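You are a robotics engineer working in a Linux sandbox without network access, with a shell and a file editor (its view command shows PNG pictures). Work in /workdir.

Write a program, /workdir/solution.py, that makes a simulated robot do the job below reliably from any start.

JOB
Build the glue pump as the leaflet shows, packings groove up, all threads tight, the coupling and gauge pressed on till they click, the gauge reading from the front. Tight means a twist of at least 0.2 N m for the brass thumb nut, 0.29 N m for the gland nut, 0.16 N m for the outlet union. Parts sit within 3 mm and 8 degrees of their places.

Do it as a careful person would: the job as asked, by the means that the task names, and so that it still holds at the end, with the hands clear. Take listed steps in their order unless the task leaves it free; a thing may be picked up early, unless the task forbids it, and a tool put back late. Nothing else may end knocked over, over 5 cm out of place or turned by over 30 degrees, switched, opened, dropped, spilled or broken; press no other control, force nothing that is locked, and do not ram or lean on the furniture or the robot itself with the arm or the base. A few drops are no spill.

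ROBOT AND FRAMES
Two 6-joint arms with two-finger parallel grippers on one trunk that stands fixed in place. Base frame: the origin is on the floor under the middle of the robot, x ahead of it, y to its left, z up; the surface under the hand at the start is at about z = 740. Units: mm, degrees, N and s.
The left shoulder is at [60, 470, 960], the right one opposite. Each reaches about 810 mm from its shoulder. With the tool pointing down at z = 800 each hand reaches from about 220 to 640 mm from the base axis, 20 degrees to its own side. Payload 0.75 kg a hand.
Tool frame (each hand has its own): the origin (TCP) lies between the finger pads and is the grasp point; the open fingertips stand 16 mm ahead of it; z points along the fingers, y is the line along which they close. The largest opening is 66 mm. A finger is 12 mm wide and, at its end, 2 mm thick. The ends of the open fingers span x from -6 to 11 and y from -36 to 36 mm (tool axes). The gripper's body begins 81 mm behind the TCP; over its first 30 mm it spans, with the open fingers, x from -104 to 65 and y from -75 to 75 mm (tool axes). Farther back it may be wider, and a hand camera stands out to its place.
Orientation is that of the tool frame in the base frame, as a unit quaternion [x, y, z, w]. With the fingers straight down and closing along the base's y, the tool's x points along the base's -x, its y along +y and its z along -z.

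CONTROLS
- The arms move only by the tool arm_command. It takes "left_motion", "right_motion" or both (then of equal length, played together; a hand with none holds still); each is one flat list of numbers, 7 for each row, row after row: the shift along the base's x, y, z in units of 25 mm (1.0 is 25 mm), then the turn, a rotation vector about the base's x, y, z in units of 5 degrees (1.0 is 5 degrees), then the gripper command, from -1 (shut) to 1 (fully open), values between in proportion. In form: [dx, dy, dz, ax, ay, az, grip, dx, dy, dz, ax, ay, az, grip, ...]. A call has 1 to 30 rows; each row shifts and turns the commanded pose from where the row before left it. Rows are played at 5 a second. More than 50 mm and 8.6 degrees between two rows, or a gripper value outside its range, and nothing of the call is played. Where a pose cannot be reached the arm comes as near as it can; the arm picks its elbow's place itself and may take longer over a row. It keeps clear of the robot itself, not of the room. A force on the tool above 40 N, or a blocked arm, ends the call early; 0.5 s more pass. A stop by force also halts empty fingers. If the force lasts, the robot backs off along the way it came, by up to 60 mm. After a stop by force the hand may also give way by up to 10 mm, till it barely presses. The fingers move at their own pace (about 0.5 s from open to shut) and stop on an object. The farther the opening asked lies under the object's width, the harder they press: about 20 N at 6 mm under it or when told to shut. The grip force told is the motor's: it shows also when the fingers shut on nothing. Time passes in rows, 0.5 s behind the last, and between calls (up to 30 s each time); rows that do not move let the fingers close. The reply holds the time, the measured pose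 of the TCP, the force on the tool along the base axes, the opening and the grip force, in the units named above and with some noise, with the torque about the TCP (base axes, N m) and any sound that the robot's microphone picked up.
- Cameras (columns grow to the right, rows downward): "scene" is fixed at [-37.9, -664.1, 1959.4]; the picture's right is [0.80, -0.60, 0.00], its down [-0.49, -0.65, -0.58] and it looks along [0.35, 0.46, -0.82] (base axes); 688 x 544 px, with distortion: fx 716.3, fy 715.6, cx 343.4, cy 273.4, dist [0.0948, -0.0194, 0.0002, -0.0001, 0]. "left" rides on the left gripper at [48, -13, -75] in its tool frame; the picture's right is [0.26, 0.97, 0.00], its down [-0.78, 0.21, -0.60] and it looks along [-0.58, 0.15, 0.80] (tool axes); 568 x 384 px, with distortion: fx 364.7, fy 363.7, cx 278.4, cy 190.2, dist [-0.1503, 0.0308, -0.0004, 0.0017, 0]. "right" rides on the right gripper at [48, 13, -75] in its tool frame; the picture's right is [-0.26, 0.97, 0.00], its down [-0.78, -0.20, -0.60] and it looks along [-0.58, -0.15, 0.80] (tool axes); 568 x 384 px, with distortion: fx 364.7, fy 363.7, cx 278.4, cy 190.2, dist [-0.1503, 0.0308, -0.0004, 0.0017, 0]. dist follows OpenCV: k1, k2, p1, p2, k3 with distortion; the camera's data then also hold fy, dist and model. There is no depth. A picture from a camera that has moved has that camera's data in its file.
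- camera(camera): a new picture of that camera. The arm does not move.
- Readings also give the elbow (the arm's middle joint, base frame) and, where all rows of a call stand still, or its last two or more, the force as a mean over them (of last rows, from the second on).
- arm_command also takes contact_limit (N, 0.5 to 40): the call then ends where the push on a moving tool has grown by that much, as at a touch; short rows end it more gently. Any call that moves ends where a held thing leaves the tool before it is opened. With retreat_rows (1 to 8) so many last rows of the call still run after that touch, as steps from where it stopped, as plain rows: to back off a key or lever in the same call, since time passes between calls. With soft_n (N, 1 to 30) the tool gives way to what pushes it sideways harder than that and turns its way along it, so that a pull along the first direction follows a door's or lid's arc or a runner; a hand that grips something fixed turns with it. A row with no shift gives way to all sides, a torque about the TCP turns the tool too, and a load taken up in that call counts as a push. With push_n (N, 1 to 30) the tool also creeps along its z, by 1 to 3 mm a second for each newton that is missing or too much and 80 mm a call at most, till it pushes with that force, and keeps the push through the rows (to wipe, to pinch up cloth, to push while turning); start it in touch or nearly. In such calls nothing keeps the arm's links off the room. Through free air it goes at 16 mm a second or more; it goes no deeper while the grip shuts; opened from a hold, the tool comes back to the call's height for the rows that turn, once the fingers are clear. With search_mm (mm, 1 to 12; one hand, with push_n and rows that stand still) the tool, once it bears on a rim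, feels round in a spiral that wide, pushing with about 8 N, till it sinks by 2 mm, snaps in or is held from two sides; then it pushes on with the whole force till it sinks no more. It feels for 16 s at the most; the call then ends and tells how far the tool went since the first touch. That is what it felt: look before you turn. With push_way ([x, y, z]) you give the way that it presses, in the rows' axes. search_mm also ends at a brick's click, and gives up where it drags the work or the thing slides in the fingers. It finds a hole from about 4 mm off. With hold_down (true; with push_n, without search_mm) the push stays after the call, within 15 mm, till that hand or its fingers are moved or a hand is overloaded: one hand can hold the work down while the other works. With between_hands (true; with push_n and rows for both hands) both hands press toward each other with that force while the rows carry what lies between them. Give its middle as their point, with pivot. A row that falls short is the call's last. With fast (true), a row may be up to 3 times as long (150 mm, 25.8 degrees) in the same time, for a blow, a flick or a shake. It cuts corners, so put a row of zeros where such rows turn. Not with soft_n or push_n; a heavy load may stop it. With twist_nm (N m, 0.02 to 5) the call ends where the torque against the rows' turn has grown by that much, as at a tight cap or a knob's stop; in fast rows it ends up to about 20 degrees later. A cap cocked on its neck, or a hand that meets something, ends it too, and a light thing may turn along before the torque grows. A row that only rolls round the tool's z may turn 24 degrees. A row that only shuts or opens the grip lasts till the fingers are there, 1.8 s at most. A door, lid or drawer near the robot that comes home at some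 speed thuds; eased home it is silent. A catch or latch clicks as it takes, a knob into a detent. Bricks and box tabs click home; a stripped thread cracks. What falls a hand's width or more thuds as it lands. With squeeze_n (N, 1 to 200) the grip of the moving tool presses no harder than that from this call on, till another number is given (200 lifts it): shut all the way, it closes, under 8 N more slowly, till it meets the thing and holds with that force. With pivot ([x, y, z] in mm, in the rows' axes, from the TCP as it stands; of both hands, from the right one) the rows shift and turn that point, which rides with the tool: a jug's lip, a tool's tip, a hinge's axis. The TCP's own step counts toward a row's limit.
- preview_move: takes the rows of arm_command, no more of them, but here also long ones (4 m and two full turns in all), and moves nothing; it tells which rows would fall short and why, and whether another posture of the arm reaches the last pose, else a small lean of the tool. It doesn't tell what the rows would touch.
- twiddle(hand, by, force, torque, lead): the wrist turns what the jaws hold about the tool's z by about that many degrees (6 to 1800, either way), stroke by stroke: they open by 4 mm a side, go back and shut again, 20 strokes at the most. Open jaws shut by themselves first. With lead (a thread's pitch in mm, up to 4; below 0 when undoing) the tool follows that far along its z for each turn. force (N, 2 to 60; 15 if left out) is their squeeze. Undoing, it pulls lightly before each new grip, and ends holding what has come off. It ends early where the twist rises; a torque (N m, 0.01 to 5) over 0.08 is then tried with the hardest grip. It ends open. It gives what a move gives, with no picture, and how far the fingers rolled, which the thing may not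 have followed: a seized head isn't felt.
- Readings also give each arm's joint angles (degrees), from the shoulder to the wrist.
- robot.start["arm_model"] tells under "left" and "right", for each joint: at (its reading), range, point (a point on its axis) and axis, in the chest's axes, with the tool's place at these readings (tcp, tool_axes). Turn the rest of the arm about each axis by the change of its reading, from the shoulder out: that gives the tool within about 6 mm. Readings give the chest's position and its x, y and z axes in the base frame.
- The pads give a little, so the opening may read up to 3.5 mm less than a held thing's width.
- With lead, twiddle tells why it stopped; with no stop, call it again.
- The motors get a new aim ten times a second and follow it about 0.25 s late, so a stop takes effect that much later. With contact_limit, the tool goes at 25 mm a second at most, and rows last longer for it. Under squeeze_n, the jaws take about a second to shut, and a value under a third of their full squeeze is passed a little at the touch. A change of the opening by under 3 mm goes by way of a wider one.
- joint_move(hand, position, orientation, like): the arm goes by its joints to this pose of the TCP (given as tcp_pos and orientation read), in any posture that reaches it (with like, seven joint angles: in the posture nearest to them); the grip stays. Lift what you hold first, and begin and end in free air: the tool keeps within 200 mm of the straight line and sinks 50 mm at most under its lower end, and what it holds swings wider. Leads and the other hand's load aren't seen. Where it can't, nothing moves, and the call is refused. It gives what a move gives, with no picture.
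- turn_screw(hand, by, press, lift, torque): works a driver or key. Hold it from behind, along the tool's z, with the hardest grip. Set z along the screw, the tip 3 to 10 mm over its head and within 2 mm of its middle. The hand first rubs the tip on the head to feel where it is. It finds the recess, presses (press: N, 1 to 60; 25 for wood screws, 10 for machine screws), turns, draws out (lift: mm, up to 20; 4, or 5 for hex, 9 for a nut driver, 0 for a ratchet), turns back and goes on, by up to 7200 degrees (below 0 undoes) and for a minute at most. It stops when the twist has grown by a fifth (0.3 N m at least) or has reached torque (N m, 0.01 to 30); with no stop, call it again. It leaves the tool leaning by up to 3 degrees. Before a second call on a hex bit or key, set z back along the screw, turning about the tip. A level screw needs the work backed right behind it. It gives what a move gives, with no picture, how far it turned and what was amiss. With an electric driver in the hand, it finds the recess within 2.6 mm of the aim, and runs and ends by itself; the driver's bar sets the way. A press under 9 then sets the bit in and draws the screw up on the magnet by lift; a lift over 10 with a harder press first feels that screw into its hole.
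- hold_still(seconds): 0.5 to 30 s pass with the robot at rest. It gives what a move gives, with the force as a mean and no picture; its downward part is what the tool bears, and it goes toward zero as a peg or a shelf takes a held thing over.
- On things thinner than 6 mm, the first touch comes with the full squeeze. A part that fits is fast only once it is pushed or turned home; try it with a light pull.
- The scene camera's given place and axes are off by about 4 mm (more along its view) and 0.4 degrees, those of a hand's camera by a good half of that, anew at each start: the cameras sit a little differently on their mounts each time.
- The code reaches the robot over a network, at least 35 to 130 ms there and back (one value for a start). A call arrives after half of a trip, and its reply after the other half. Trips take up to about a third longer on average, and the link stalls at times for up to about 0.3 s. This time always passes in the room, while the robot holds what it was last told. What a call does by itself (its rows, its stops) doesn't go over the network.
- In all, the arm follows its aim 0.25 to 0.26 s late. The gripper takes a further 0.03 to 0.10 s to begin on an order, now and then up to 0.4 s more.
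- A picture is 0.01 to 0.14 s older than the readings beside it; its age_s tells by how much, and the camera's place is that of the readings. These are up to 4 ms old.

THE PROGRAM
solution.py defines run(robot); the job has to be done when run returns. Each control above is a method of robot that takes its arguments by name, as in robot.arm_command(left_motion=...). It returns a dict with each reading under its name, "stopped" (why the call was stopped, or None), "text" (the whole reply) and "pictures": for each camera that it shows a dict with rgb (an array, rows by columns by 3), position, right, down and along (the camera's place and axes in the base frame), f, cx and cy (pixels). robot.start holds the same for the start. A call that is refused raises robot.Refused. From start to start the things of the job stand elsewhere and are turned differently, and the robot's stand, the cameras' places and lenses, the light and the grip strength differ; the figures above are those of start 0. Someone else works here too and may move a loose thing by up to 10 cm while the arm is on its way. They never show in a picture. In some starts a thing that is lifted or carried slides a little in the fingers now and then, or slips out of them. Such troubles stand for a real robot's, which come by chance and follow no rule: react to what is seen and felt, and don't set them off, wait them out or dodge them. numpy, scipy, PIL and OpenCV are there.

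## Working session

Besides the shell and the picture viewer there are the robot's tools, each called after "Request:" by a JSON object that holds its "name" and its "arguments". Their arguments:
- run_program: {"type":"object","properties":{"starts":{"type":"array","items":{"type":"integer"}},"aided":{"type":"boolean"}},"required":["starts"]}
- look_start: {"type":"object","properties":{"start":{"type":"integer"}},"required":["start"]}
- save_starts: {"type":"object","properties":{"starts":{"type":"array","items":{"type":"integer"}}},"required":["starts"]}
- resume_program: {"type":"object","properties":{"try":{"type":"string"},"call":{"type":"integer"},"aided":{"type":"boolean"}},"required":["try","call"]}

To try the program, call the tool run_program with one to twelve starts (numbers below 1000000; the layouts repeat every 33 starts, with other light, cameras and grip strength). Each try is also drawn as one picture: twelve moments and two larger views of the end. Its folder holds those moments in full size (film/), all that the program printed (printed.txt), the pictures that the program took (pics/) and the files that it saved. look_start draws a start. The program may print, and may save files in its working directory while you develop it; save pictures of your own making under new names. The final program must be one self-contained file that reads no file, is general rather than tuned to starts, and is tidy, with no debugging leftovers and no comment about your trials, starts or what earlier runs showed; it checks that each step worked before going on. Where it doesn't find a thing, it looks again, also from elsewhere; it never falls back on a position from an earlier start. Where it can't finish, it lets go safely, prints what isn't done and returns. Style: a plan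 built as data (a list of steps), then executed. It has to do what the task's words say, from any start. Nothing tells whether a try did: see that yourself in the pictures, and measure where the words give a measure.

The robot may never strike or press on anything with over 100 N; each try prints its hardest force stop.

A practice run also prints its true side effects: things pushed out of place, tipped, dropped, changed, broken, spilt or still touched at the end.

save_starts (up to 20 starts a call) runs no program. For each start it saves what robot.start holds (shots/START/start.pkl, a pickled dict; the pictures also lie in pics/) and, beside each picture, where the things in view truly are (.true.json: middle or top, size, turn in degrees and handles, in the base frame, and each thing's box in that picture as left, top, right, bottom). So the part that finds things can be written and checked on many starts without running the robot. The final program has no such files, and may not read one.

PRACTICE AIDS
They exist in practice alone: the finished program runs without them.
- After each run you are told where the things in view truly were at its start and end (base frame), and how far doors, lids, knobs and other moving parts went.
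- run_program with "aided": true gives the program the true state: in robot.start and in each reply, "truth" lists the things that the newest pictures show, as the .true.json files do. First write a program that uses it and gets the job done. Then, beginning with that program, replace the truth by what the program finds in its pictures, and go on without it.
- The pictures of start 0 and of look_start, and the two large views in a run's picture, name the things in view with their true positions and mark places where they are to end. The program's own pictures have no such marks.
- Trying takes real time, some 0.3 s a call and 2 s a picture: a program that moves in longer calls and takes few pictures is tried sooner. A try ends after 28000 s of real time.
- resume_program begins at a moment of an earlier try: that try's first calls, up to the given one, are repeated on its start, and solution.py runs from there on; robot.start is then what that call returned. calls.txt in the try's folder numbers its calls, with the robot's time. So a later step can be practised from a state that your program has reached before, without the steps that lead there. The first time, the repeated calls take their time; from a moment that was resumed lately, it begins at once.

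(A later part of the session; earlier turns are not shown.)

```bash
cd /workdir; cat src/c_sight.py src/d_world.py
```

```text
from b_shapes import *
import copy
from scipy import fft, special


# ------------------------------------------------------------------ the pictures

FINGER = np.array([(16, -0.3, 9.2, 0, 2), (-25, -17, 19, 3.5, 18), (-36, -21, 27, 4.5, 23),
                   (-48, -26, 30, 6, 26), (-58, -23, 24, 7, 26.5)])


def sample(picture, pixels):
    grid = pixels.reshape(-1, pixels.shape[-2], 2).astype(np.float32)
    found = cv2.remap(picture, grid, None, cv2.INTER_LINEAR, borderMode=cv2.BORDER_REPLICATE)
    return found.reshape(pixels.shape[:-1] + picture.shape[2:])


def edge_field(picture):
    """Each pixel's edge direction as a doubled angle, of length near 1 on a clear edge."""
    dx, dy = (cv2.Sobel(picture, -1, a, 1 - a, scale=1 / 8) for a in (1, 0))
    xx, yy, xy = (cv2.transform(a * b, np.ones((1, 3))) for a, b in ((dx, dx), (dy, dy), (dx, dy)))
    return np.dstack([xx - yy, 2 * xy]) / (xx + yy + 50)[..., None]


class View:
    """One picture of a hand's camera, and where that camera truly was."""

    def __init__(self, arm, picture):
        self.arm, self.opening, self.rgb = arm, arm.opening, picture["rgb"]
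        self.focus = np.array([picture["f"], picture.get("fy", picture["f"])])
        self.middle, self.lens = np.array([picture["cx"], picture["cy"]]), np.array(picture["dist"], float)
        hand = camera_axes(picture) @ arm.mount[1].T
        self.joints = arm.inverse(picture["position"] - hand @ arm.mount[0], hand, arm.joints)
        self.place()
        self.free = self.beside_fingers()

    def place(self):
        errors, mount = self.arm.errors, self.arm.mount
        self.at, self.hand, self.jacobian = self.arm.truly(self.joints)
        self.eye = self.at + self.hand @ (mount[0] + errors[6:9])
        self.axes = self.hand @ turn(errors[9:12]) @ mount[1]

    def imagined(self, joints, opening):
        """What this camera would take in from another posture."""
        view = copy.copy(self)
        view.joints, view.opening = joints, opening
        view.place()
        if opening != self.opening:
            view.free = view.beside_fingers()
        return view

    @property
    def picture(self):
        return cv2.GaussianBlur(self.rgb.astype(np.float32), (0, 0), 0.7)

    def pixels(self, points):
        local = (points - self.eye) @ self.axes
        x, y = (np.clip(local[..., k] / np.maximum(local[..., 2], 1), -1.5, 1.5) for k in (0, 1))
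        (k1, k2, p1, p2, k3), r = self.lens, x * x + y * y
        gain = 1 + r * (k1 + r * (k2 + r * k3)) + 2 * (p1 * y + p2 * x)
        return np.stack([x * gain + p2 * r, y * gain + p1 * r], -1) * self.focus + self.middle

    def beside_fingers(self):
        free = np.zeros(self.rgb.shape[:2], np.uint8)
        free[1:-1, 1:-1] = 1
        for side in -1, 1:
            for pair in zip(FINGER, FINGER[1:]):
                corners = np.array([(x, side * (self.opening / 2 + y), row[0])
                                    for row in pair for x in row[1:3] for y in row[3:]])
                hull = cv2.convexHull(self.pixels(self.at + corners @ self.hand.T).astype(np.int32))
                cv2.fillConvexPoly(free, hull, 0)
        return cv2.erode(free, cv2.getStructuringElement(cv2.MORPH_ELLIPSE, (11, 11)))

    def shows(self, pixels):
        return sample(self.free, pixels) > 0

    def edges(self, body, others=(), spacing=3.0, near=None):
        """The body's visible edge points, their pixels, the normals there, and the visible share."""
        step = spacing * norm(body.mark() - self.eye) / self.focus[0]
        points, tangents = body.kind.outline((self.eye - body.base) @ body.axes, step)
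        points, tangents = body.base + points @ body.axes.T, tangents @ body.axes.T
        if near:
            close = norm(points - near[0], axis=1) < near[1]
            points, tangents = points[close], tangents[close]
        if not len(points):
            return points, points[:, :2], points[:, :2], 0.0
        pixels = self.pixels(points)
        along = self.pixels(points + 0.1 * tangents) - pixels
        normals = along[:, ::-1] * [-1, 1] / (norm(along, axis=1)[:, None] + 1e-9)
        keep = self.shows(pixels)
        for other in others:
            keep[keep] = ~other.blocks(points[keep] + 0.004 * (self.eye - points[keep]), self.eye)
        return points[keep], pixels[keep], normals[keep], keep.mean()

    def search(self, field, body, others, reach, near):
        """The shift of the body, across the line of sight, that lays its edges on the picture's."""
        _, pixels, normals, _ = self.edges(body, others, 4.0, near)
        if len(pixels) < 8:
            return 0.0, np.zeros(3)
        depth = (body.mark() - self.eye) @ self.axes[:, 2]
        reach = int(reach * self.focus[0] / depth) + 2
        steps = np.arange(-reach, reach + 1, 1 + reach // 16)
        shifts = np.stack(np.meshgrid(steps, steps), -1).reshape(-1, 2)
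        doubled = np.c_[normals[:, 0] ** 2 - normals[:, 1] ** 2, 2 * normals.prod(1)]
        scores = (sample(field, pixels + shifts[:, None]) * doubled).sum(2).mean(1)
        best = np.argmax(scores - 0.03 * (norm(shifts, axis=1) / reach) ** 2)
        level = np.eye(3)[:2]
        rates = self.pixels(body.mark() + level) - self.pixels(body.mark())
        return scores[best], np.linalg.lstsq(rates.T, shifts[best], rcond=None)[0] @ level

    def nearest_edges(self, picture, pixels, normals, width):
        """How far along each normal the picture's edge lies, and how clear it is."""
        offsets = np.arange(-width - 1.5, width + 1.51, 0.5)
        across, along = pixels[:, None] + offsets[:, None] * normals[:, None], normals[:, None, ::-1] * [1, -1]
        profile = sum(sample(picture, across + k * along) for k in (-1, 0, 1)) / 3
        slope, offsets = norm(profile[:, 2:] - profile[:, :-2], axis=2), offsets[2:-2]
        before, here, after = slope[:, :-2], slope[:, 1:-1], slope[:, 2:]
        merit = (here >= before) * (here > after) * np.sqrt(here) * np.exp(-(offsets / width) ** 2)
        best = np.arange(len(merit)), merit.argmax(1)
        before, here, after, found = before[best], here[best], after[best], merit[best] > 0
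        miss = offsets[best[1]] + found * 0.25 * (before - after) / np.minimum(before - 2 * here + after, -1e-6)
        return miss, found * here ** 2 / (here ** 2 + 64)

    def fit(self, guess, others=(), reach=0.0, doubt=(5, 5, 0.01, 0.01, 0.01, 3), frame=np.eye(3), near=None):
        """The pose near guess that the picture shows. doubt: mm along and degrees about frame's axes."""
        picture, body = self.picture, Body(guess.kind, guess.base, guess.axes)
        if reach:
            body.base += self.search(cv2.GaussianBlur(edge_field(picture), (0, 0), 1), body, others, reach, near)[1]
        prior, moved = np.diag(np.r_[doubt[:3], np.radians(doubt[3:])] ** -2.0), np.zeros(6)
        for width in 3.5, 2.5, 2.0, 1.5, 1.5:
            points, pixels, normals, body.shown = self.edges(body, others, near=near)
            if len(points) < 12:
                body.support = 0.0
                return body
            miss, clear = self.nearest_edges(picture, pixels, normals, width)
            rates = np.stack([((self.pixels(points + 0.01 * way) - pixels) * normals).sum(1) for way in np.eye(3)], 1)
            mark = body.mark()
            rates = 100 * np.c_[rates @ frame, cross(points - mark, rates) @ frame]
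            step = np.zeros(6)
            for _ in range(3):
                weights = clear / (1 + ((miss - rates @ step) / (0.4 * width)) ** 2) / 4
                step = np.linalg.solve((rates.T * weights) @ rates + prior, (rates.T * weights) @ miss - prior @ moved)
            moved += step
            rotation = turn(np.degrees(frame @ step[3:]))
            body.axes, body.base = rotation @ body.axes, mark + frame @ step[:3] + rotation @ (body.base - mark)
            body.support = np.mean(clear * np.exp(-(miss - rates @ step) ** 2))
        return body

    def table_colour(self):
        """The table is the bluest large surface in a picture."""
        colours = cv2.blur(self.rgb, (5, 5))[::4, ::4][self.free[::4, ::4] > 0]
        colours = colours[colours[:, 1] > 55]
        if len(colours) < 100:
            return np.array([130, 150, 165])
        blueness = tint_of(colours) @ [-1, 1] - abs(tint_of(colours).sum(1) + 0.07) / 2
        return np.median(colours[abs(blueness - np.percentile(blueness, 85)) < 0.05], 0)

    def turned_to_fit(self, body):
        """How well each heading, in steps of one degree, lays the body's edges on the picture's."""
        points, tangents = body.kind.outline(UP * 1e4, 4.0)
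        spins = np.array([spin(angle).T for angle in range(360)])
        pixels = self.pixels(body.base + points @ spins)
        x, y = np.moveaxis(self.pixels(body.base + (points + 0.1 * tangents) @ spins) - pixels, -1, 0)
        field = sample(cv2.GaussianBlur(edge_field(self.picture), (0, 0), 1.5), pixels)
        agreement = (field[..., 0] * (y * y - x * x) - field[..., 1] * 2 * x * y) / (x * x + y * y + 1e-9)
        return ((agreement - 0.1) * self.shows(pixels)).mean(1)

    def needle(self, gauge):
        """How red the dial is along each heading, in steps of one degree."""
        spokes = np.array([spin(angle)[:, 0] for angle in range(360)])[:, None] * np.arange(6, 15, 0.5)[:, None]
        pixels = self.pixels(gauge.mark() + spokes)
        red = tint_of(sample(self.picture, pixels))[..., 0]
        return ndimage.gaussian_filter1d(((red - np.median(red)) * self.shows(pixels)).mean(1), 2, mode="wrap")

    def candidates(self, kinds):
        """Places on the table where a round top face of these kinds seems to lie."""
        height, size = self.eye[2] - TABLE, 600
        scale, nadir = height / 300, self.eye[:2]
        ahead = self.axes[:2, 2] / max(-self.axes[2, 2], 0.5)
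        corner = nadir + ahead * height * 0.8 - size / 2 * scale
        grid = np.dstack([*np.meshgrid(np.arange(size), np.arange(size), indexing="ij")]) * scale + corner
        pixels = self.pixels(np.dstack([grid, np.full((size, size), TABLE)]))
        flat, free = sample(self.picture, pixels), self.shows(pixels)
        kx, ky = np.meshgrid(fft.fftfreq(size), fft.rfftfreq(size), indexing="ij")
        k, angle = (2 * np.pi * np.hypot(kx, ky) + 1e-6).astype(np.float32), np.arctan2(ky, kx).astype(np.float32)
        field, soft = edge_field(flat) * free[..., None], np.exp(-0.3 * k * k)
        edges = soft * (fft.rfft2(field[..., 1]) * np.sin(2 * angle) - fft.rfft2(field[..., 0]) * np.cos(2 * angle))
        tints = {name: soft * fft.rfft2(like * free) for name, like in likeness(flat, self.table_colour()).items()}
        for kind in kinds:
            z, inner, outer = kind.face
            grow = height / (height - z)
            radii = [r * grow / scale * k for r in (inner, outer) if r]
            rings = fft.irfft2(edges * sum(special.j0(x) - 2 * special.j1(x) / x for x in radii)) / len(radii)
            tint = fft.irfft2(tints[kind.colour] * special.j0((inner + outer) / 2 * grow / scale * k))
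            around = fft.irfft2(tints[kind.ground[0]] * special.j0(kind.ground[1] * grow / scale * k))
            score = rings * (0.15 + 0.85 * tint) * np.clip(around / (0.85 if kind.ball else 0.6) + 0.1, 0, 1)
            peaks = np.argwhere((score == cv2.dilate(score, np.ones((15, 15)))) & (score > 0.22))
            for peak in sorted(peaks, key=lambda at: -score[tuple(at)])[:LOOSE.get(kind, 1) + 3]:
                yield score[tuple(peak)], Body(kind, [*nadir + (grid[tuple(peak)] - nadir) / grow, TABLE])


def tint_of(rgb):
    """Redness and blueness against green, which do not change with the brightness."""
    logs = np.log(np.asarray(rgb, np.float32) + 8)
    return logs[..., [0, 2]] - logs[..., 1:2]


def likeness(rgb, table):
    """How much each pixel looks like each of the materials."""
    red, blue = np.moveaxis(tint_of(rgb) - tint_of(table), -1, 0)
    light = rgb[..., 1] / np.float32(table[1])
    glare = np.clip((rgb.min(-1) - 205) / 30, 0, 1)

    def within(value, low, high, soft=0.06):
        return np.clip(np.minimum(value - low, high - value) / soft + 0.5, 0, 1)

    return {"table": within(red, -0.13, 0.08, 0.04) * within(blue, -0.07, 0.1, 0.04) * within(light, 0.5, 9),
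            "black": within(light, -1, 0.55) * within(blue, -0.15, 0.2),
            "bright": within(light / (cv2.medianBlur(rgb[..., 1].astype(np.uint8), 31) + 1.0) * table[1], 1.08, 9, 0.15)
            * within(blue, -0.3, 0.1),
            "steel": within(red, -0.2, 0.24) * within(blue, -0.2, 0.15),
            "white": np.maximum(within(red - blue, 0.09, 0.42) * within(blue, -0.24, 0.03), glare),
            "brass": np.maximum(within(red, 0.1, 0.55) * within(blue, -1.4, -0.2), 0.7 * glare),
            "orange": within(red, 0.5, 1.3) * within(blue, -1.5, -0.33),
            "red": within(red, 0.7, 3) * within(blue, -0.35, 0.3),
            "blue": within(red, -2, -0.25) * within(blue, 0.15, 1),
            "green": within(red, -0.8, -0.04) * within(blue, -0.6, -0.16)}
from c_sight import *
from scipy.optimize import linear_sum_assignment


# ------------------------------------------------------------------ the table

class Sighting:
    """Where one picture showed a part, kept in the camera's frame so that calibration can move it."""

    def __init__(self, view, body, merit, landmark=None):
        self.view, self.kind, self.merit, self.landmark = view, body.kind, merit, landmark
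        self.local = (body.mark() - view.eye) @ view.axes

    def ray(self):
        return self.view.axes @ self.local

    def place(self):
        ray = self.ray()
        return self.view.eye + ray * (TABLE + self.kind.mark[2] - self.view.eye[2]) / ray[2] - self.kind.mark


def calibrate(arms, sightings, tolerance):
    """Fits the arms' joint and camera errors, and the landmarks' places, to the sightings."""
    landmarks = list({id(s.landmark): s.landmark for s in sightings}.values())
    prior = np.tile(np.array([0.6, 0.6, 0.6, 2, 2, 2, 1.5, 1.5, 1.5, 0.3, 0.3, 0.3, 5, 1.5, 1.5]), 2) ** -2
    for _ in range(3):
        normal = np.diag(np.r_[prior, np.full(2 * len(landmarks), 1e-4)])
        pull = np.r_[-prior * np.concatenate([arm.errors for arm in arms]), np.zeros(2 * len(landmarks))]
        for sighting in sightings:
            view, ray = sighting.view, sighting.ray()
            depth, lever = norm(ray), view.eye + ray - view.at
            sight = np.outer(ray, ray) / depth ** 2
            whiten = (np.eye(3) - sight) / (0.1 + depth / 1200) + sight / (depth * (0.01 + depth / 1500 / sighting.kind.face[2]))
            miss = whiten @ (sighting.landmark.mark() - view.eye - ray)
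            rates, first, own = np.zeros((3, len(pull))), 15 * arms.index(view.arm), 30 + 2 * landmarks.index(sighting.landmark)
            rates[:, first:first + 15] = np.c_[np.radians(view.jacobian[:3] + cross(view.jacobian[3:].T, lever).T),
                                               view.hand, np.radians(cross(view.hand.T, ray).T), np.eye(3)]
            rates[:, own:own + 2] = -np.eye(3)[:, :2]
            rates, weight = whiten @ rates, 1 / (1 + miss @ miss / tolerance ** 2)
            normal += weight * rates.T @ rates
            pull += weight * rates.T @ miss
            sighting.miss = miss
        step = np.linalg.solve(normal, pull)
        for arm, change in zip(arms, step[:30].reshape(2, 15)):
            arm.errors += change
        for landmark, change in zip(landmarks, step[30:].reshape(-1, 2)):
            landmark.base[:2] += change
        for view in {s.view for s in sightings}:
            view.place()
    return normal


def gather(sightings, radius):
    """Gives the sightings of one part a common landmark; returns those seen more than once."""
    kept, left = [], [(s, s.place()) for s in sightings]
    while left:
        groups = [[(s, p) for s, p in left if s.kind is seed.kind and norm(p - at) < radius] for seed, at in left]
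        group = max(groups, key=lambda members: sum(s.merit for s, _ in members))
        if len(group) < 2:
            break
        landmark = Body(group[0][0].kind, np.median([p for _, p in group], 0))
        for sighting, _ in group:
            sighting.landmark = landmark
            kept.append(sighting)
        left = [(s, p) for s, p in left if not any(s is member for member, _ in group)]
    return kept


def sightings_in(view, kinds):
    """All that looks like one of these kinds of part, the likeliest first."""
    found = []
    for score, guess in view.candidates(kinds):
        core = guess.kind.pieces[0][0] if guess.kind.pieces else guess.kind
        body = view.fit(Body(core, guess.base), reach=2, doubt=(5, 5, 4, 1, 1, 1))
        if score * body.support > 0.1:
            found.append(Sighting(view, Body(guess.kind, body.base, body.axes), score * body.support))
    found.sort(key=lambda s: -s.merit * (0.3 if s.kind.ball else 1))
    kept = []
    for sighting in found:
        ray = sighting.ray() / norm(sighting.ray())
        rivals = [other for other in kept if norm(cross(ray, other.ray())) < 0.8 * other.kind.face[2] + 5]
        if all(other.kind.ball or (sighting.merit > 0.7 * other.merit and not sighting.kind.ball) for other in rivals):
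            kept.append(sighting)
    return kept


def name_parts(sightings, kinds):
    """One place for each of the kinds listed, so that the sightings agree best with them."""
    spots = []
    for sighting in sorted(sightings, key=lambda s: -s.merit):
        near = [spot for spot in spots if norm(spot[0].place() - sighting.place()) < 12]
        near[0].append(sighting) if near else spots.append([sighting])
    merits = np.array([[sum(s.merit for s in spot if s.kind is kind) for kind in kinds] for spot in spots])
    parts = []
    for row, column in zip(*linear_sum_assignment(np.sqrt(merits.reshape(-1, len(kinds))), maximize=True)):
        if merits[row, column] > 0.17:
            own = [s for s in spots[row] if s.kind is kinds[column]]
            parts.append(Body(kinds[column], np.average([s.place() for s in own], 0, [s.merit ** 3 for s in own])))
    return parts


class World:
    """What is known of the table: the parts, the wall, the leaflet and the arms' errors."""

    CELL = 5.0
    GRID = np.dstack([*np.mgrid[150:900:CELL, -650:850:CELL], np.full((150, 300), TABLE)])

    def __init__(self, arms):
        self.arms, self.parts, self.anchors = arms, [], []
        self.bare = np.zeros(self.GRID.shape[:2], bool)

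    def take_stock(self, views, sightings):
        """Calibrates the arms on the survey's pictures and lists the parts that they show."""
        clear = [s for s in sightings if s.merit > 0.25 and not s.kind.ball]
        for radius, tolerance in (30, 15), (20, 6), (10, 3), (5, 2):
            calibrate(self.arms, gather(clear, radius), tolerance)
        kinds = [FOOT] + [kind for kind, count in LOOSE.items() for _ in range(count)]
        tall = [part for part in name_parts(sightings, kinds) if part.kind.height > 40]
        for part in tall:
            self.find_heading(part, views)
        sightings = [s for s in sightings if not s.kind.ball or not any(
            part.blocks(s.place() + s.kind.mark + np.eye(3) * 2, s.view.eye).any() for part in tall)]
        self.parts = name_parts(sightings, kinds)
        for part in self.parts:
            self.find_heading(part, views)
        self.anchors = []
        for part in self.parts:
            for kind, at in part.kind.pieces or [(part.kind, (0, 0, 0))]:
                landmark = Body(kind, part.point(*at)) if part.kind.pieces else part
                for view in views:
                    self.anchor(view, landmark, [other for other in self.parts if other is not part])
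        calibrate(self.arms, self.anchors, 2)
        for part in self.parts:
            if part.kind.pieces:
                self.refit(part, views)
        self.map_table(views)

    def anchor(self, view, landmark, others):
        """Adds what the view shows of a landmark to the calibration."""
        mark = landmark.mark()
        if not landmark.kind.ball and norm(mark - view.eye) < 480 and view.shows(view.pixels(mark[None]))[0]:
            others = [other for other in others if norm(other.base - landmark.base) < other.kind.radius + other.kind.height + 30]
            body = view.fit(landmark, others, doubt=(2, 2, 3, 0.2, 0.2, 1))
            if body.support > 0.45 and body.shown > 0.7:
                self.anchors.append(Sighting(view, body, body.support, landmark))

    @staticmethod
    def find_heading(part, views):
        near = [view for view in views if norm(part.mark() - view.eye) < 480] or views
        if part.kind is GAUGE:
            part.axes = spin(np.argmax(sum(view.needle(part) for view in near)) - NEEDLE)
        elif part.kind.pieces:
            part.axes = spin(np.argmax(sum(view.turned_to_fit(part) for view in near)))

    @staticmethod
    def refit(part, views):
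        fits = [view.fit(part, reach=2) for view in views if norm(part.mark() - view.eye) < 480]
        best = max(fits + [part], key=lambda fit: fit.support * fit.shown)
        part.base, part.axes = best.base, best.axes

    def map_table(self, views):
        """Finds the bare table, and from it the wall at its end and the leaflet."""
        x, y = self.GRID[..., 0], self.GRID[..., 1]
        surely = (x > 380) & (y > -400) & (y < 580) & ((x < 570) | (abs(y - 50) > 280))
        for view in views:
            pixels = view.pixels(self.GRID)
            seen = view.shows(pixels) & (norm(self.GRID - view.eye, axis=2) < 520)
            colours = sample(cv2.blur(view.rgb, (3, 3)), pixels)
            table = seen & (likeness(colours, view.table_colour())["table"] > 0.5) & (colours.min(2) < 235)
            if (seen & surely).sum() > 500 and table[seen & surely].mean() > 0.4:
                self.bare |= ndimage.binary_opening(table, iterations=2)
        ends = (y[0] > 560) & (self.bare[(x[:, 0] > 350) & (x[:, 0] < 750)].mean(0) < 0.25)
        self.wall = y[0][ends].min(initial=850) - self.CELL
        taken = ~self.bare
        for part in self.parts:
            for at, radius, _ in columns(part):
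                taken &= norm(self.GRID[..., :2] - at, axis=2) > radius + 12
        leaflet = ndimage.binary_opening(taken & (x > 530) & (y > -300) & (y < 400), iterations=5)
        leaflet = leaflet.astype(np.uint8)
        if leaflet.any():
            cv2.fillConvexPoly(leaflet, cv2.convexHull(cv2.findNonZero(leaflet)), 1)
        self.from_leaflet = (ndimage.distance_transform_edt(1 - leaflet) - ndimage.distance_transform_edt(leaflet)) * self.CELL
        self.from_clutter = (ndimage.distance_transform_edt(~ndimage.binary_opening(taken, iterations=2)) - 0.5) * self.CELL

    def distances(self, field, points):
        return ndimage.map_coordinates(field, ((points[:, :2] - self.GRID[0, 0, :2]) / self.CELL).T, order=1, mode="nearest")

    def crowding(self, points, pillars):
        """A penalty for these points of a hand coming near the pillars, other clutter, the wall or the leaflet."""
        height = points[:, 2] - TABLE
        gaps = [np.maximum(self.distances(self.from_clutter, points), height - 13).min() + 4]
        x, y, radius, top = pillars[norm(pillars[:, :2] - points[0, :2], axis=1) < 170].T[:, :, None]
        low = points[points[:, 2] < top.max(initial=0) + 4].T
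        gaps.append(np.maximum(np.hypot(low[0] - x, low[1] - y) - radius, 2 * (low[2] - top)).min(initial=99))
        leaflet = self.distances(self.from_leaflet, points) + np.minimum(height / 5, 15)
        far = min((self.wall - points[:, 1]).min(), leaflet.min())
        return max(8 - min(gaps), 0) ** 2 * 1.5 + max(35 - far, 0) ** 2 / 10


def columns(body):
    """Upright cylinders (middle, radius, top) that together hold the body."""
    found = {}
    for x, y, r0, z0, r1, z1 in body.kind.cones:
        for r, z in (r0, z0), (r1, z1):
            found[x, y, r] = max(z, found.get((x, y, r), 0))
    if len(body.kind.lines):
        found.update({(x, y, 27): 20 for x in np.linspace(-100, 100, 7) for y in (-27, 11, 49)})
    if body.kind is CASTING:
        found.update({(0.65 * x, 0.65 * y, 10): 19 for x, y, _ in CORNERS})
    return [(body.point(x, y, z)[:2], r, body.point(x, y, z)[2]) for (x, y, r), z in found.items()
            if not any(key[:2] == (x, y) and key[2] > r and top >= z for key, top in found.items())]


def hand_points(opening):
    """Points over the hand's surface, in the tool's frame."""
    stations = np.array([[np.interp(-z, -FINGER[:, 0], column) for column in FINGER.T] for z in np.arange(16, -78, -6)])
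    points = [(x, side * (opening / 2 + y), z) for z, x0, x1, *ys in stations for x in np.linspace(x0, x1, 4)
              for y in ys for side in (-1, 1)]
    for x0, x1, half, z0, z1 in ((-20, 20, 76, -100, -77), (42, 66, 25, -93, -72), (-115, -22, 28, -140, -92),
                                 (-35, 35, 35, -220, -100)):
        points += [(x, y, z) for x in np.linspace(x0, x1, 7) for y in np.linspace(-half, half, 9) for z in (z0, z1)]
    return np.array(points)
```

```bash
cd /workdir; cat src/e_hands.py
```

```text
from d_world import *
from collections import namedtuple


# ------------------------------------------------------------------ looking, picking and placing

SURVEY = [(460, 140, 990, -75, 15), (425, 205, 1010, -110, -20), (275, 210, 1005, -75, -15), (270, 110, 1000, -15, -15),
          (290, 390, 1025, -20, -20), (325, 405, 955, 75, -10), (500, 400, 990, 70, -15), (385, 460, 1000, 25, -10),
          (510, 480, 1000, -45, -15), (520, 310, 1005, -15, 15)]
PARK = (310, 420, 1040, -15, 0)
TIPS = 16.0
BEARINGS = np.arange(0, 360, 12)
LEANS = (0, -12, 8, 15, 22, 29, 36, 43)
OPEN_HAND = hand_points(WIDEST)


def into_body(arm, joints):
    """How far the hand would reach into the room that the robot keeps free round its own body."""
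    position, axes, _ = arm.forward(joints)
    x, y, z = (position + OPEN_HAND @ axes.T).T
    return np.minimum(183 - x, np.where(abs(abs(y) - 470) < 130, 940, 840) - z).max()


class Grip:
    """How a part is held: its width there, and the fingertips' height above its underside."""

    def __init__(self, width, height, spare=14.0, squeeze=200, x=3.5, y=0.0):
        self.width, self.height, self.open, self.squeeze = width, height, min(width + spare, WIDEST), squeeze
        self.x, self.y = x, y

    def holds(self, opening):
        return max(self.width - 4, 2) < opening < self.width + 2.5

    def tool_at(self, base, axes):
        """Where the tool stands with the lowest corner of its tips at the grip's height."""
        corner = 4.7 * abs(axes[2, 0])
        return base + (self.height + min(corner, 1.5)) * UP - axes @ [self.x, self.y, TIPS]


GRIPS = {SEAT: Grip(30, 8.5), LARGE_BALL: Grip(19, 6), CAGE: Grip(37, 22), CYLINDER: Grip(44.6, 65),
         GASKET: Grip(4.8, 3.5, squeeze=6, x=4.4, y=25), PISTON: Grip(12, 80), CASTING: Grip(36, 26), NUT: Grip(27, 6.5, x=1.5),
         RING: Grip(26, 2), BLUE: Grip(26, 2), WHITE: Grip(26, 2), GLAND: Grip(46, 9, x=1), COUPLING: Grip(22, 8),
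         SMALL_BALL: Grip(14, 4), UNION: Grip(30, 18.5, x=1), GAUGE: Grip(43, 18)}


Load = namedtuple("Load", "part axes held")  # the part and the tool's axes as it was taken; the part in the tool's frame


class Hands:
    """The two arms at the table."""

    def __init__(self, robot):
        self.robot = robot
        self.arms = [Arm(robot, "left"), Arm(robot, "right")]
        self.world = World(self.arms)
        self.active, self.load, self.views = None, None, {}

    def look(self, arm):
        self.views[arm] = View(arm, self.robot.camera(camera=arm.name)["pictures"][arm.name])
        return self.views[arm]

    @staticmethod
    def listed_pose(arm, x, y, z, bearing, lean):
        side = np.sign(arm.shoulder[1])
        return np.array([x, side * y, z], float), hand_axes(side * bearing, lean)

    def survey(self):
        views = []
        for arm in self.arms:
            arm.regain_aim()
        self.arms[1].go(self.arms[1].swing(*self.listed_pose(self.arms[1], *PARK)))
        for arm in self.arms:
            for pose in SURVEY:
                arm.go(arm.swing(*self.listed_pose(arm, *pose)), rest=2)
                views.append(self.look(arm))
            arm.go(arm.swing(*self.listed_pose(arm, *PARK)))
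        self.world.take_stock(views, [s for view in views for s in sightings_in(view, [*LOOSE, FOOT])])

    def bodies(self, but=None):
        return [body for body in self.world.parts if body is not but]

    def pillars(self, bodies):
        return np.array([(*at, radius, top) for body in bodies for at, radius, top in columns(body)])

    def park(self):
        arm, self.active = self.active, None
        if arm:
            self.carry(arm, *self.listed_pose(arm, *PARK), WIDEST)

    def travel(self, arm, position, axes, opening=None):
        if arm is not self.active:
            self.park()
        self.active = arm
        self.carry(arm, position, axes, opening)

    def carry(self, arm, position, axes, opening=None):
        """Goes up, over all that stands on the table, clear of wall and leaflet, and down."""
        at, turned = arm.pose()
        hang = GRIPS[self.load.part.kind].height if self.load else 0
        height = max(body.base[2] + body.kind.height for body in self.bodies()) + TIPS + hang + 25
        if at[2] < height - 10:
            arm.go(arm.line(arm.within_reach(np.r_[at[:2], height], turned), turned), rest=0)
        if not arm.sure:
            arm.regain_aim()
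        arm.grip = arm.grip if opening is None else opening
        limits = np.array([450, self.world.wall - 150])
        first = arm.within_reach(np.r_[np.minimum(at[:2], limits), max(height, at[2])], turned)
        last = arm.within_reach(np.r_[np.minimum(position[:2], limits), max(height, position[2])], axes)
        path = arm.line(first, turned, 40) if norm(first[:2] - arm.pose()[0][:2]) > 5 else [arm.joints]
        path += arm.swing(last, axes, path[-1])
        path += arm.line(arm.within_reach(np.r_[position[:2], last[2]], axes), axes, 40, path[-1])
        arm.go(path, rest=0)
        arm.go(arm.line(position, axes), rest=2)

    def awkwardness(self, arm, lean, body, opening, bodies, rise=45.0):
        """For each bearing, counted from the body's heading, what speaks against holding it there; 100 is too much."""
        grip, points, costs = GRIPS[body.kind], hand_points(opening), np.full(len(BEARINGS), 1000.0)
        pillars = self.pillars(bodies)
        pillars = pillars[norm(pillars[:, :2] - body.base[:2], axis=1) > 4]
        for index, bearing in enumerate(BEARINGS + heading(body.axes[:, 0])):
            axes = hand_axes(bearing, lean)
            position = grip.tool_at(body.base, axes)
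            wrist = position - WRIST * axes[:, 2] - arm.shoulder
            stretch = max(norm(wrist), norm(wrist + rise * UP))
            if stretch < REACH + 8 and norm(wrist[:2]) > 130:
                try:
                    joints = arm.solve(position, axes)
                except Trouble:
                    continue
                margin = np.minimum(joints - arm.limits[:, 0], arm.limits[:, 1] - joints)
                costs[index] = (max(stretch - 530, 0) ** 2 / 150 + (np.maximum(25 - margin, 0) ** 2).sum() / 4
                                + max(28 - joints[4], 0) ** 2 / 3 + max(into_body(arm, joints) + 6, 0) ** 2
                                + abs(joints[5]) / 50 + abs(joints[3]) / 10
                                + self.world.crowding(position + points @ axes.T, pillars))
        return costs

    @staticmethod
    def best_leg(kind, take, put):
        """The cheapest pair of bearings that leaves the part turned as wanted: (cost, to take, to put)."""
        total = take[:, None] + put + 1e4 * ((BEARINGS[:, None] - BEARINGS) % (kind.period or 12) != 0)
        first, second = np.unravel_index(total.argmin(), total.shape)
        return total.min(), BEARINGS[first], BEARINGS[second]

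    def plan_move(self, part, goal, lean_cost=0.6):
        """How to bring the part to goal, or first to a free spot: (arm, axes to take, axes to put, where)."""
        grip, bodies = GRIPS[part.kind], self.bodies(part)
        ways = [(arm, lean) for arm in self.arms for lean in LEANS]
        put = {way: self.awkwardness(*way, goal, grip.width + 9, bodies) + lean_cost * abs(way[1]) for way in ways}
        take = {way: self.awkwardness(*way, part, grip.open, bodies) + 0.1 * abs(way[1]) for way in ways}
        cost, way, where = min(((self.best_leg(part.kind, take[way], put[way]), way, goal) for way in ways), key=lambda x: x[0])
        giver, taker = min(ways, key=lambda way: take[way].min()), min(ways, key=lambda way: put[way].min())
        least = cost[0] - 25
        if take[giver].min() + put[taker].min() < least:
            for spot in self.free_spots(part, giver, taker):
                down, up = (self.awkwardness(*way, spot, grip.open, bodies) for way in (giver, taker))
                for steps in range(len(BEARINGS) if part.kind.period else 1):
                    first = self.best_leg(part.kind, take[giver], np.roll(down, -steps))
                    total = first[0] + self.best_leg(part.kind, np.roll(up, -steps), put[taker])[0]
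                    if total < least:
                        least, cost, way, where = total, first, giver, Body(part.kind, spot.base, spin(BEARINGS[steps]))
        note("plan", kind=part.kind.name, arm=way[0].name, lean=way[1], cost=cost, relay=None if where is goal else where.base, least=least)
        if cost[0] > 400:
            raise Trouble(f"no hand can move the {part.kind.name} to its place")
        return (way[0], hand_axes(heading(part.axes[:, 0]) + cost[1], way[1]),
                hand_axes(heading(where.axes[:, 0]) + cost[2], way[1]), where)

    def free_spots(self, part, *ways):
        """A few places on the bare table, well within the reach of the arms."""
        spots = self.world.GRID[::4, ::4].reshape(-1, 3)
        room = np.minimum(self.world.distances(self.world.from_clutter, spots), spots[:, 0] - 230)
        for body in self.bodies():
            for at, radius, top in columns(body):
                room = np.minimum(room, norm(spots[:, :2] - at, axis=1) - radius - min(top - TABLE, 90) / 3)
        costs = np.maximum(part.kind.radius + 35 - room, 0) ** 2 / 5 + 1e4 * (room < part.kind.radius + 12)
        for arm, lean in ways:
            reach = norm((spots - arm.shoulder)[:, :2], axis=1) - WRIST * np.sin(np.radians(abs(lean)))
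            costs += np.maximum(reach - 500, 0) ** 2 / 150
        for _ in range(3):
            spot = spots[costs.argmin()]
            if costs.min() < 1e4:
                yield Body(part.kind, spot)
            costs += 1e4 * (norm(spots - spot, axis=1) < 50)

    def look_from(self, arm, positions, axes, body, near=None):
        """Takes a picture from that of the tool's positions which is free and shows most of the body."""
        opening = arm.opening if self.load else WIDEST
        view, points = self.views[arm].imagined(arm.joints, opening), hand_points(opening)
        pillars, choices = self.pillars(self.bodies(body) + [body]), []
        for wanted, merit in positions:
            position = arm.within_reach(wanted, axes)
            try:
                joints = arm.solve(position, axes)
            except Trouble:
                continue
            others = [self.in_world(self.load.held, position, axes)] if self.load else []
            others += [other for other in self.bodies(body) if norm((other.base - body.base)[:2]) < other.kind.radius + other.kind.height]
            shown = len(view.imagined(joints, opening).edges(body, others, 8, near)[0])
            choices.append((merit * 8 * shown ** 0.5 - self.world.crowding(position + points @ axes.T, pillars)
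                            - max(into_body(arm, joints) + 4, 0) ** 2 - max(20 - joints[4], 0) ** 2, position))
        if not choices:
            raise Trouble(f"the {arm.name} hand cannot look at the {body.kind.name}")
        self.travel(arm, max(choices, key=lambda choice: choice[0])[1], axes, None if self.load else WIDEST)
        return self.look(arm)

    def look_at(self, arm, body, axes, spot=None):
        """Takes a picture of the body from above a spot, its top unless given."""
        spot = body.base + body.kind.height * UP if spot is None else spot
        ahead = max(22, body.kind.radius)
        positions = [(spot + z * UP + axes[:, 0] * [1, 1, 0] * (ahead + x - 70 * axes[2, 0]) + axes[:, 1] * y,
                      1 - np.hypot(x, y) / 150) for x in (-20, 0, 20) for y in (-20, 0, 20) for z in (50, 75, 105, 140)]
        return self.look_from(arm, positions, axes, body)

    def search_for(self, part):
        """Looks for a part that is no longer where it was, from several sides."""
        arm = min(self.arms, key=lambda arm: norm(part.base - arm.shoulder))
        outward = heading(part.base - arm.shoulder)
        for swerve, back, height in (0, 70, 960), (-70, 110, 990), (70, 110, 990), (0, 190, 1010), (0, 0, 1000):
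            axes = hand_axes(outward + swerve, -12)
            position = np.r_[np.clip(part.base[:2] + back * axes[:2, 0], [250, -600], [500, self.world.wall - 140]), height]
            self.travel(arm, arm.within_reach(position, axes), axes, WIDEST)
            view = self.look(arm)
            found = [s for s in sightings_in(view, [*LOOSE, FOOT]) if s.kind is part.kind and s.merit > 0.2
                     and not any(other.blocks(s.place()[None] + s.kind.mark - UP, view.eye)[0]
                                 or norm(other.base - s.place()) < 15 for other in self.bodies(part))]
            note("search", view, *[Body(s.kind, s.place()) for s in found], merits=[round(s.merit, 2) for s in found])
            if found:
                part.base = max(found, key=lambda s: s.merit).place()
                self.world.find_heading(part, [view])
                return
        raise Trouble(f"the {part.kind.name} was not found")

    def lower(self, arm, point, goal, axes, gap):
        """Brings a point of the tool down onto goal: first to gap above it, and from there straight down."""
        arm.go(arm.line(goal + gap * UP - axes @ point, axes, 15))
        arm.trim(point, goal, 0.9)
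        for short in 2.0, 0.0:
            position, turned = arm.pose()
            sink = (goal - position - turned @ point)[2] + short
            if sink < -0.4:
                arm.lift(sink, 8)

    def fetch(self, part, goal, **options):
        """Takes the part so that it can be put at goal; returns the tool's axes for that."""
        for _ in range(6):
            arm, axes, put_axes, where = self.plan_move(part, goal, **options)
            view = self.look_at(arm, part, axes)
            seen = view.fit(part, self.bodies(part), reach=8)
            if part.kind is GAUGE:
                self.world.find_heading(seen, [view])
            note("pick", view, seen, moved=seen.base - part.base, yaw=heading(seen.axes[:, 0]))
            if seen.support < 0.33:
                self.search_for(part)
                continue
            turned = wrap(heading(seen.axes[:, 0]) - heading(part.axes[:, 0]))
            part.base, part.axes = seen.base, seen.axes
            if abs(turned) > 12:
                continue
            self.pick(arm, part, spin(turned) @ axes)
            if where is goal:
                return put_axes
            self.set_down(where, put_axes)
        raise Trouble(f"the {part.kind.name} could not be picked up")

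    def pick(self, arm, part, axes):
        grip = GRIPS[part.kind]
        arm.grip = grip.open
        self.lower(arm, np.zeros(3), grip.tool_at(part.base, axes), axes, part.kind.height - grip.height + 7)
        position, turned = arm.pose()
        arm.set_grip(0, squeeze_n=grip.squeeze)
        note("grip", opening=arm.opening, force=arm.reply[arm.name + "_finger_force"], miss=position - grip.tool_at(part.base, axes))
        if not grip.holds(arm.opening):
            arm.set_grip(grip.open)
            raise Trouble(f"the fingers did not close on the {part.kind.name}")
        self.world.parts.remove(part)
        self.load = Load(part, axes, Body(part.kind, (part.base - position) @ turned * [1, 0, 1] + [0, grip.y, 0], turned.T @ part.axes))
        arm.lift(20, 10)

    def set_down(self, where, axes):
        arm, (part, _, held) = self.active, self.load
        self.travel(arm, where.base + 25 * UP - axes @ held.base, axes)
        self.lower(arm, held.base, where.base, axes, 8)
        self.let_go()
        part.base, part.axes = where.base, where.axes
        self.world.parts.append(part)

    def let_go(self):
        kind, self.load = self.load.part.kind, None
        self.active.set_grip(GRIPS[kind].width + 9)
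        self.active.lift(kind.height - GRIPS[kind].height + 12, 15, learn=False)

    @staticmethod
    def in_world(held, position, axes):
        return Body(held.kind, position + axes @ held.base, axes @ held.axes)

    def see_held(self, view):
        """Learns from the picture how the part sits in the fingers."""
        held = self.load.held
        if not held.kind.ball:
            seen = view.fit(self.in_world(held, view.at, view.hand), reach=3, doubt=(2, 1.5, 1, 1, 3, 3), frame=view.hand)
            if held.kind is GAUGE:
                seen.axes = spin(wrap(np.argmax(view.needle(seen)) - NEEDLE - heading(seen.axes[:, 0]))) @ seen.axes
            base, axes = (seen.base - view.at) @ view.hand, view.hand.T @ seen.axes
            note("held", view, seen, moved=base - held.base, tilt=turn_between(held.axes, axes))
            held.base, held.axes = base, axes
        return self.in_world(held, view.at, view.hand)
```

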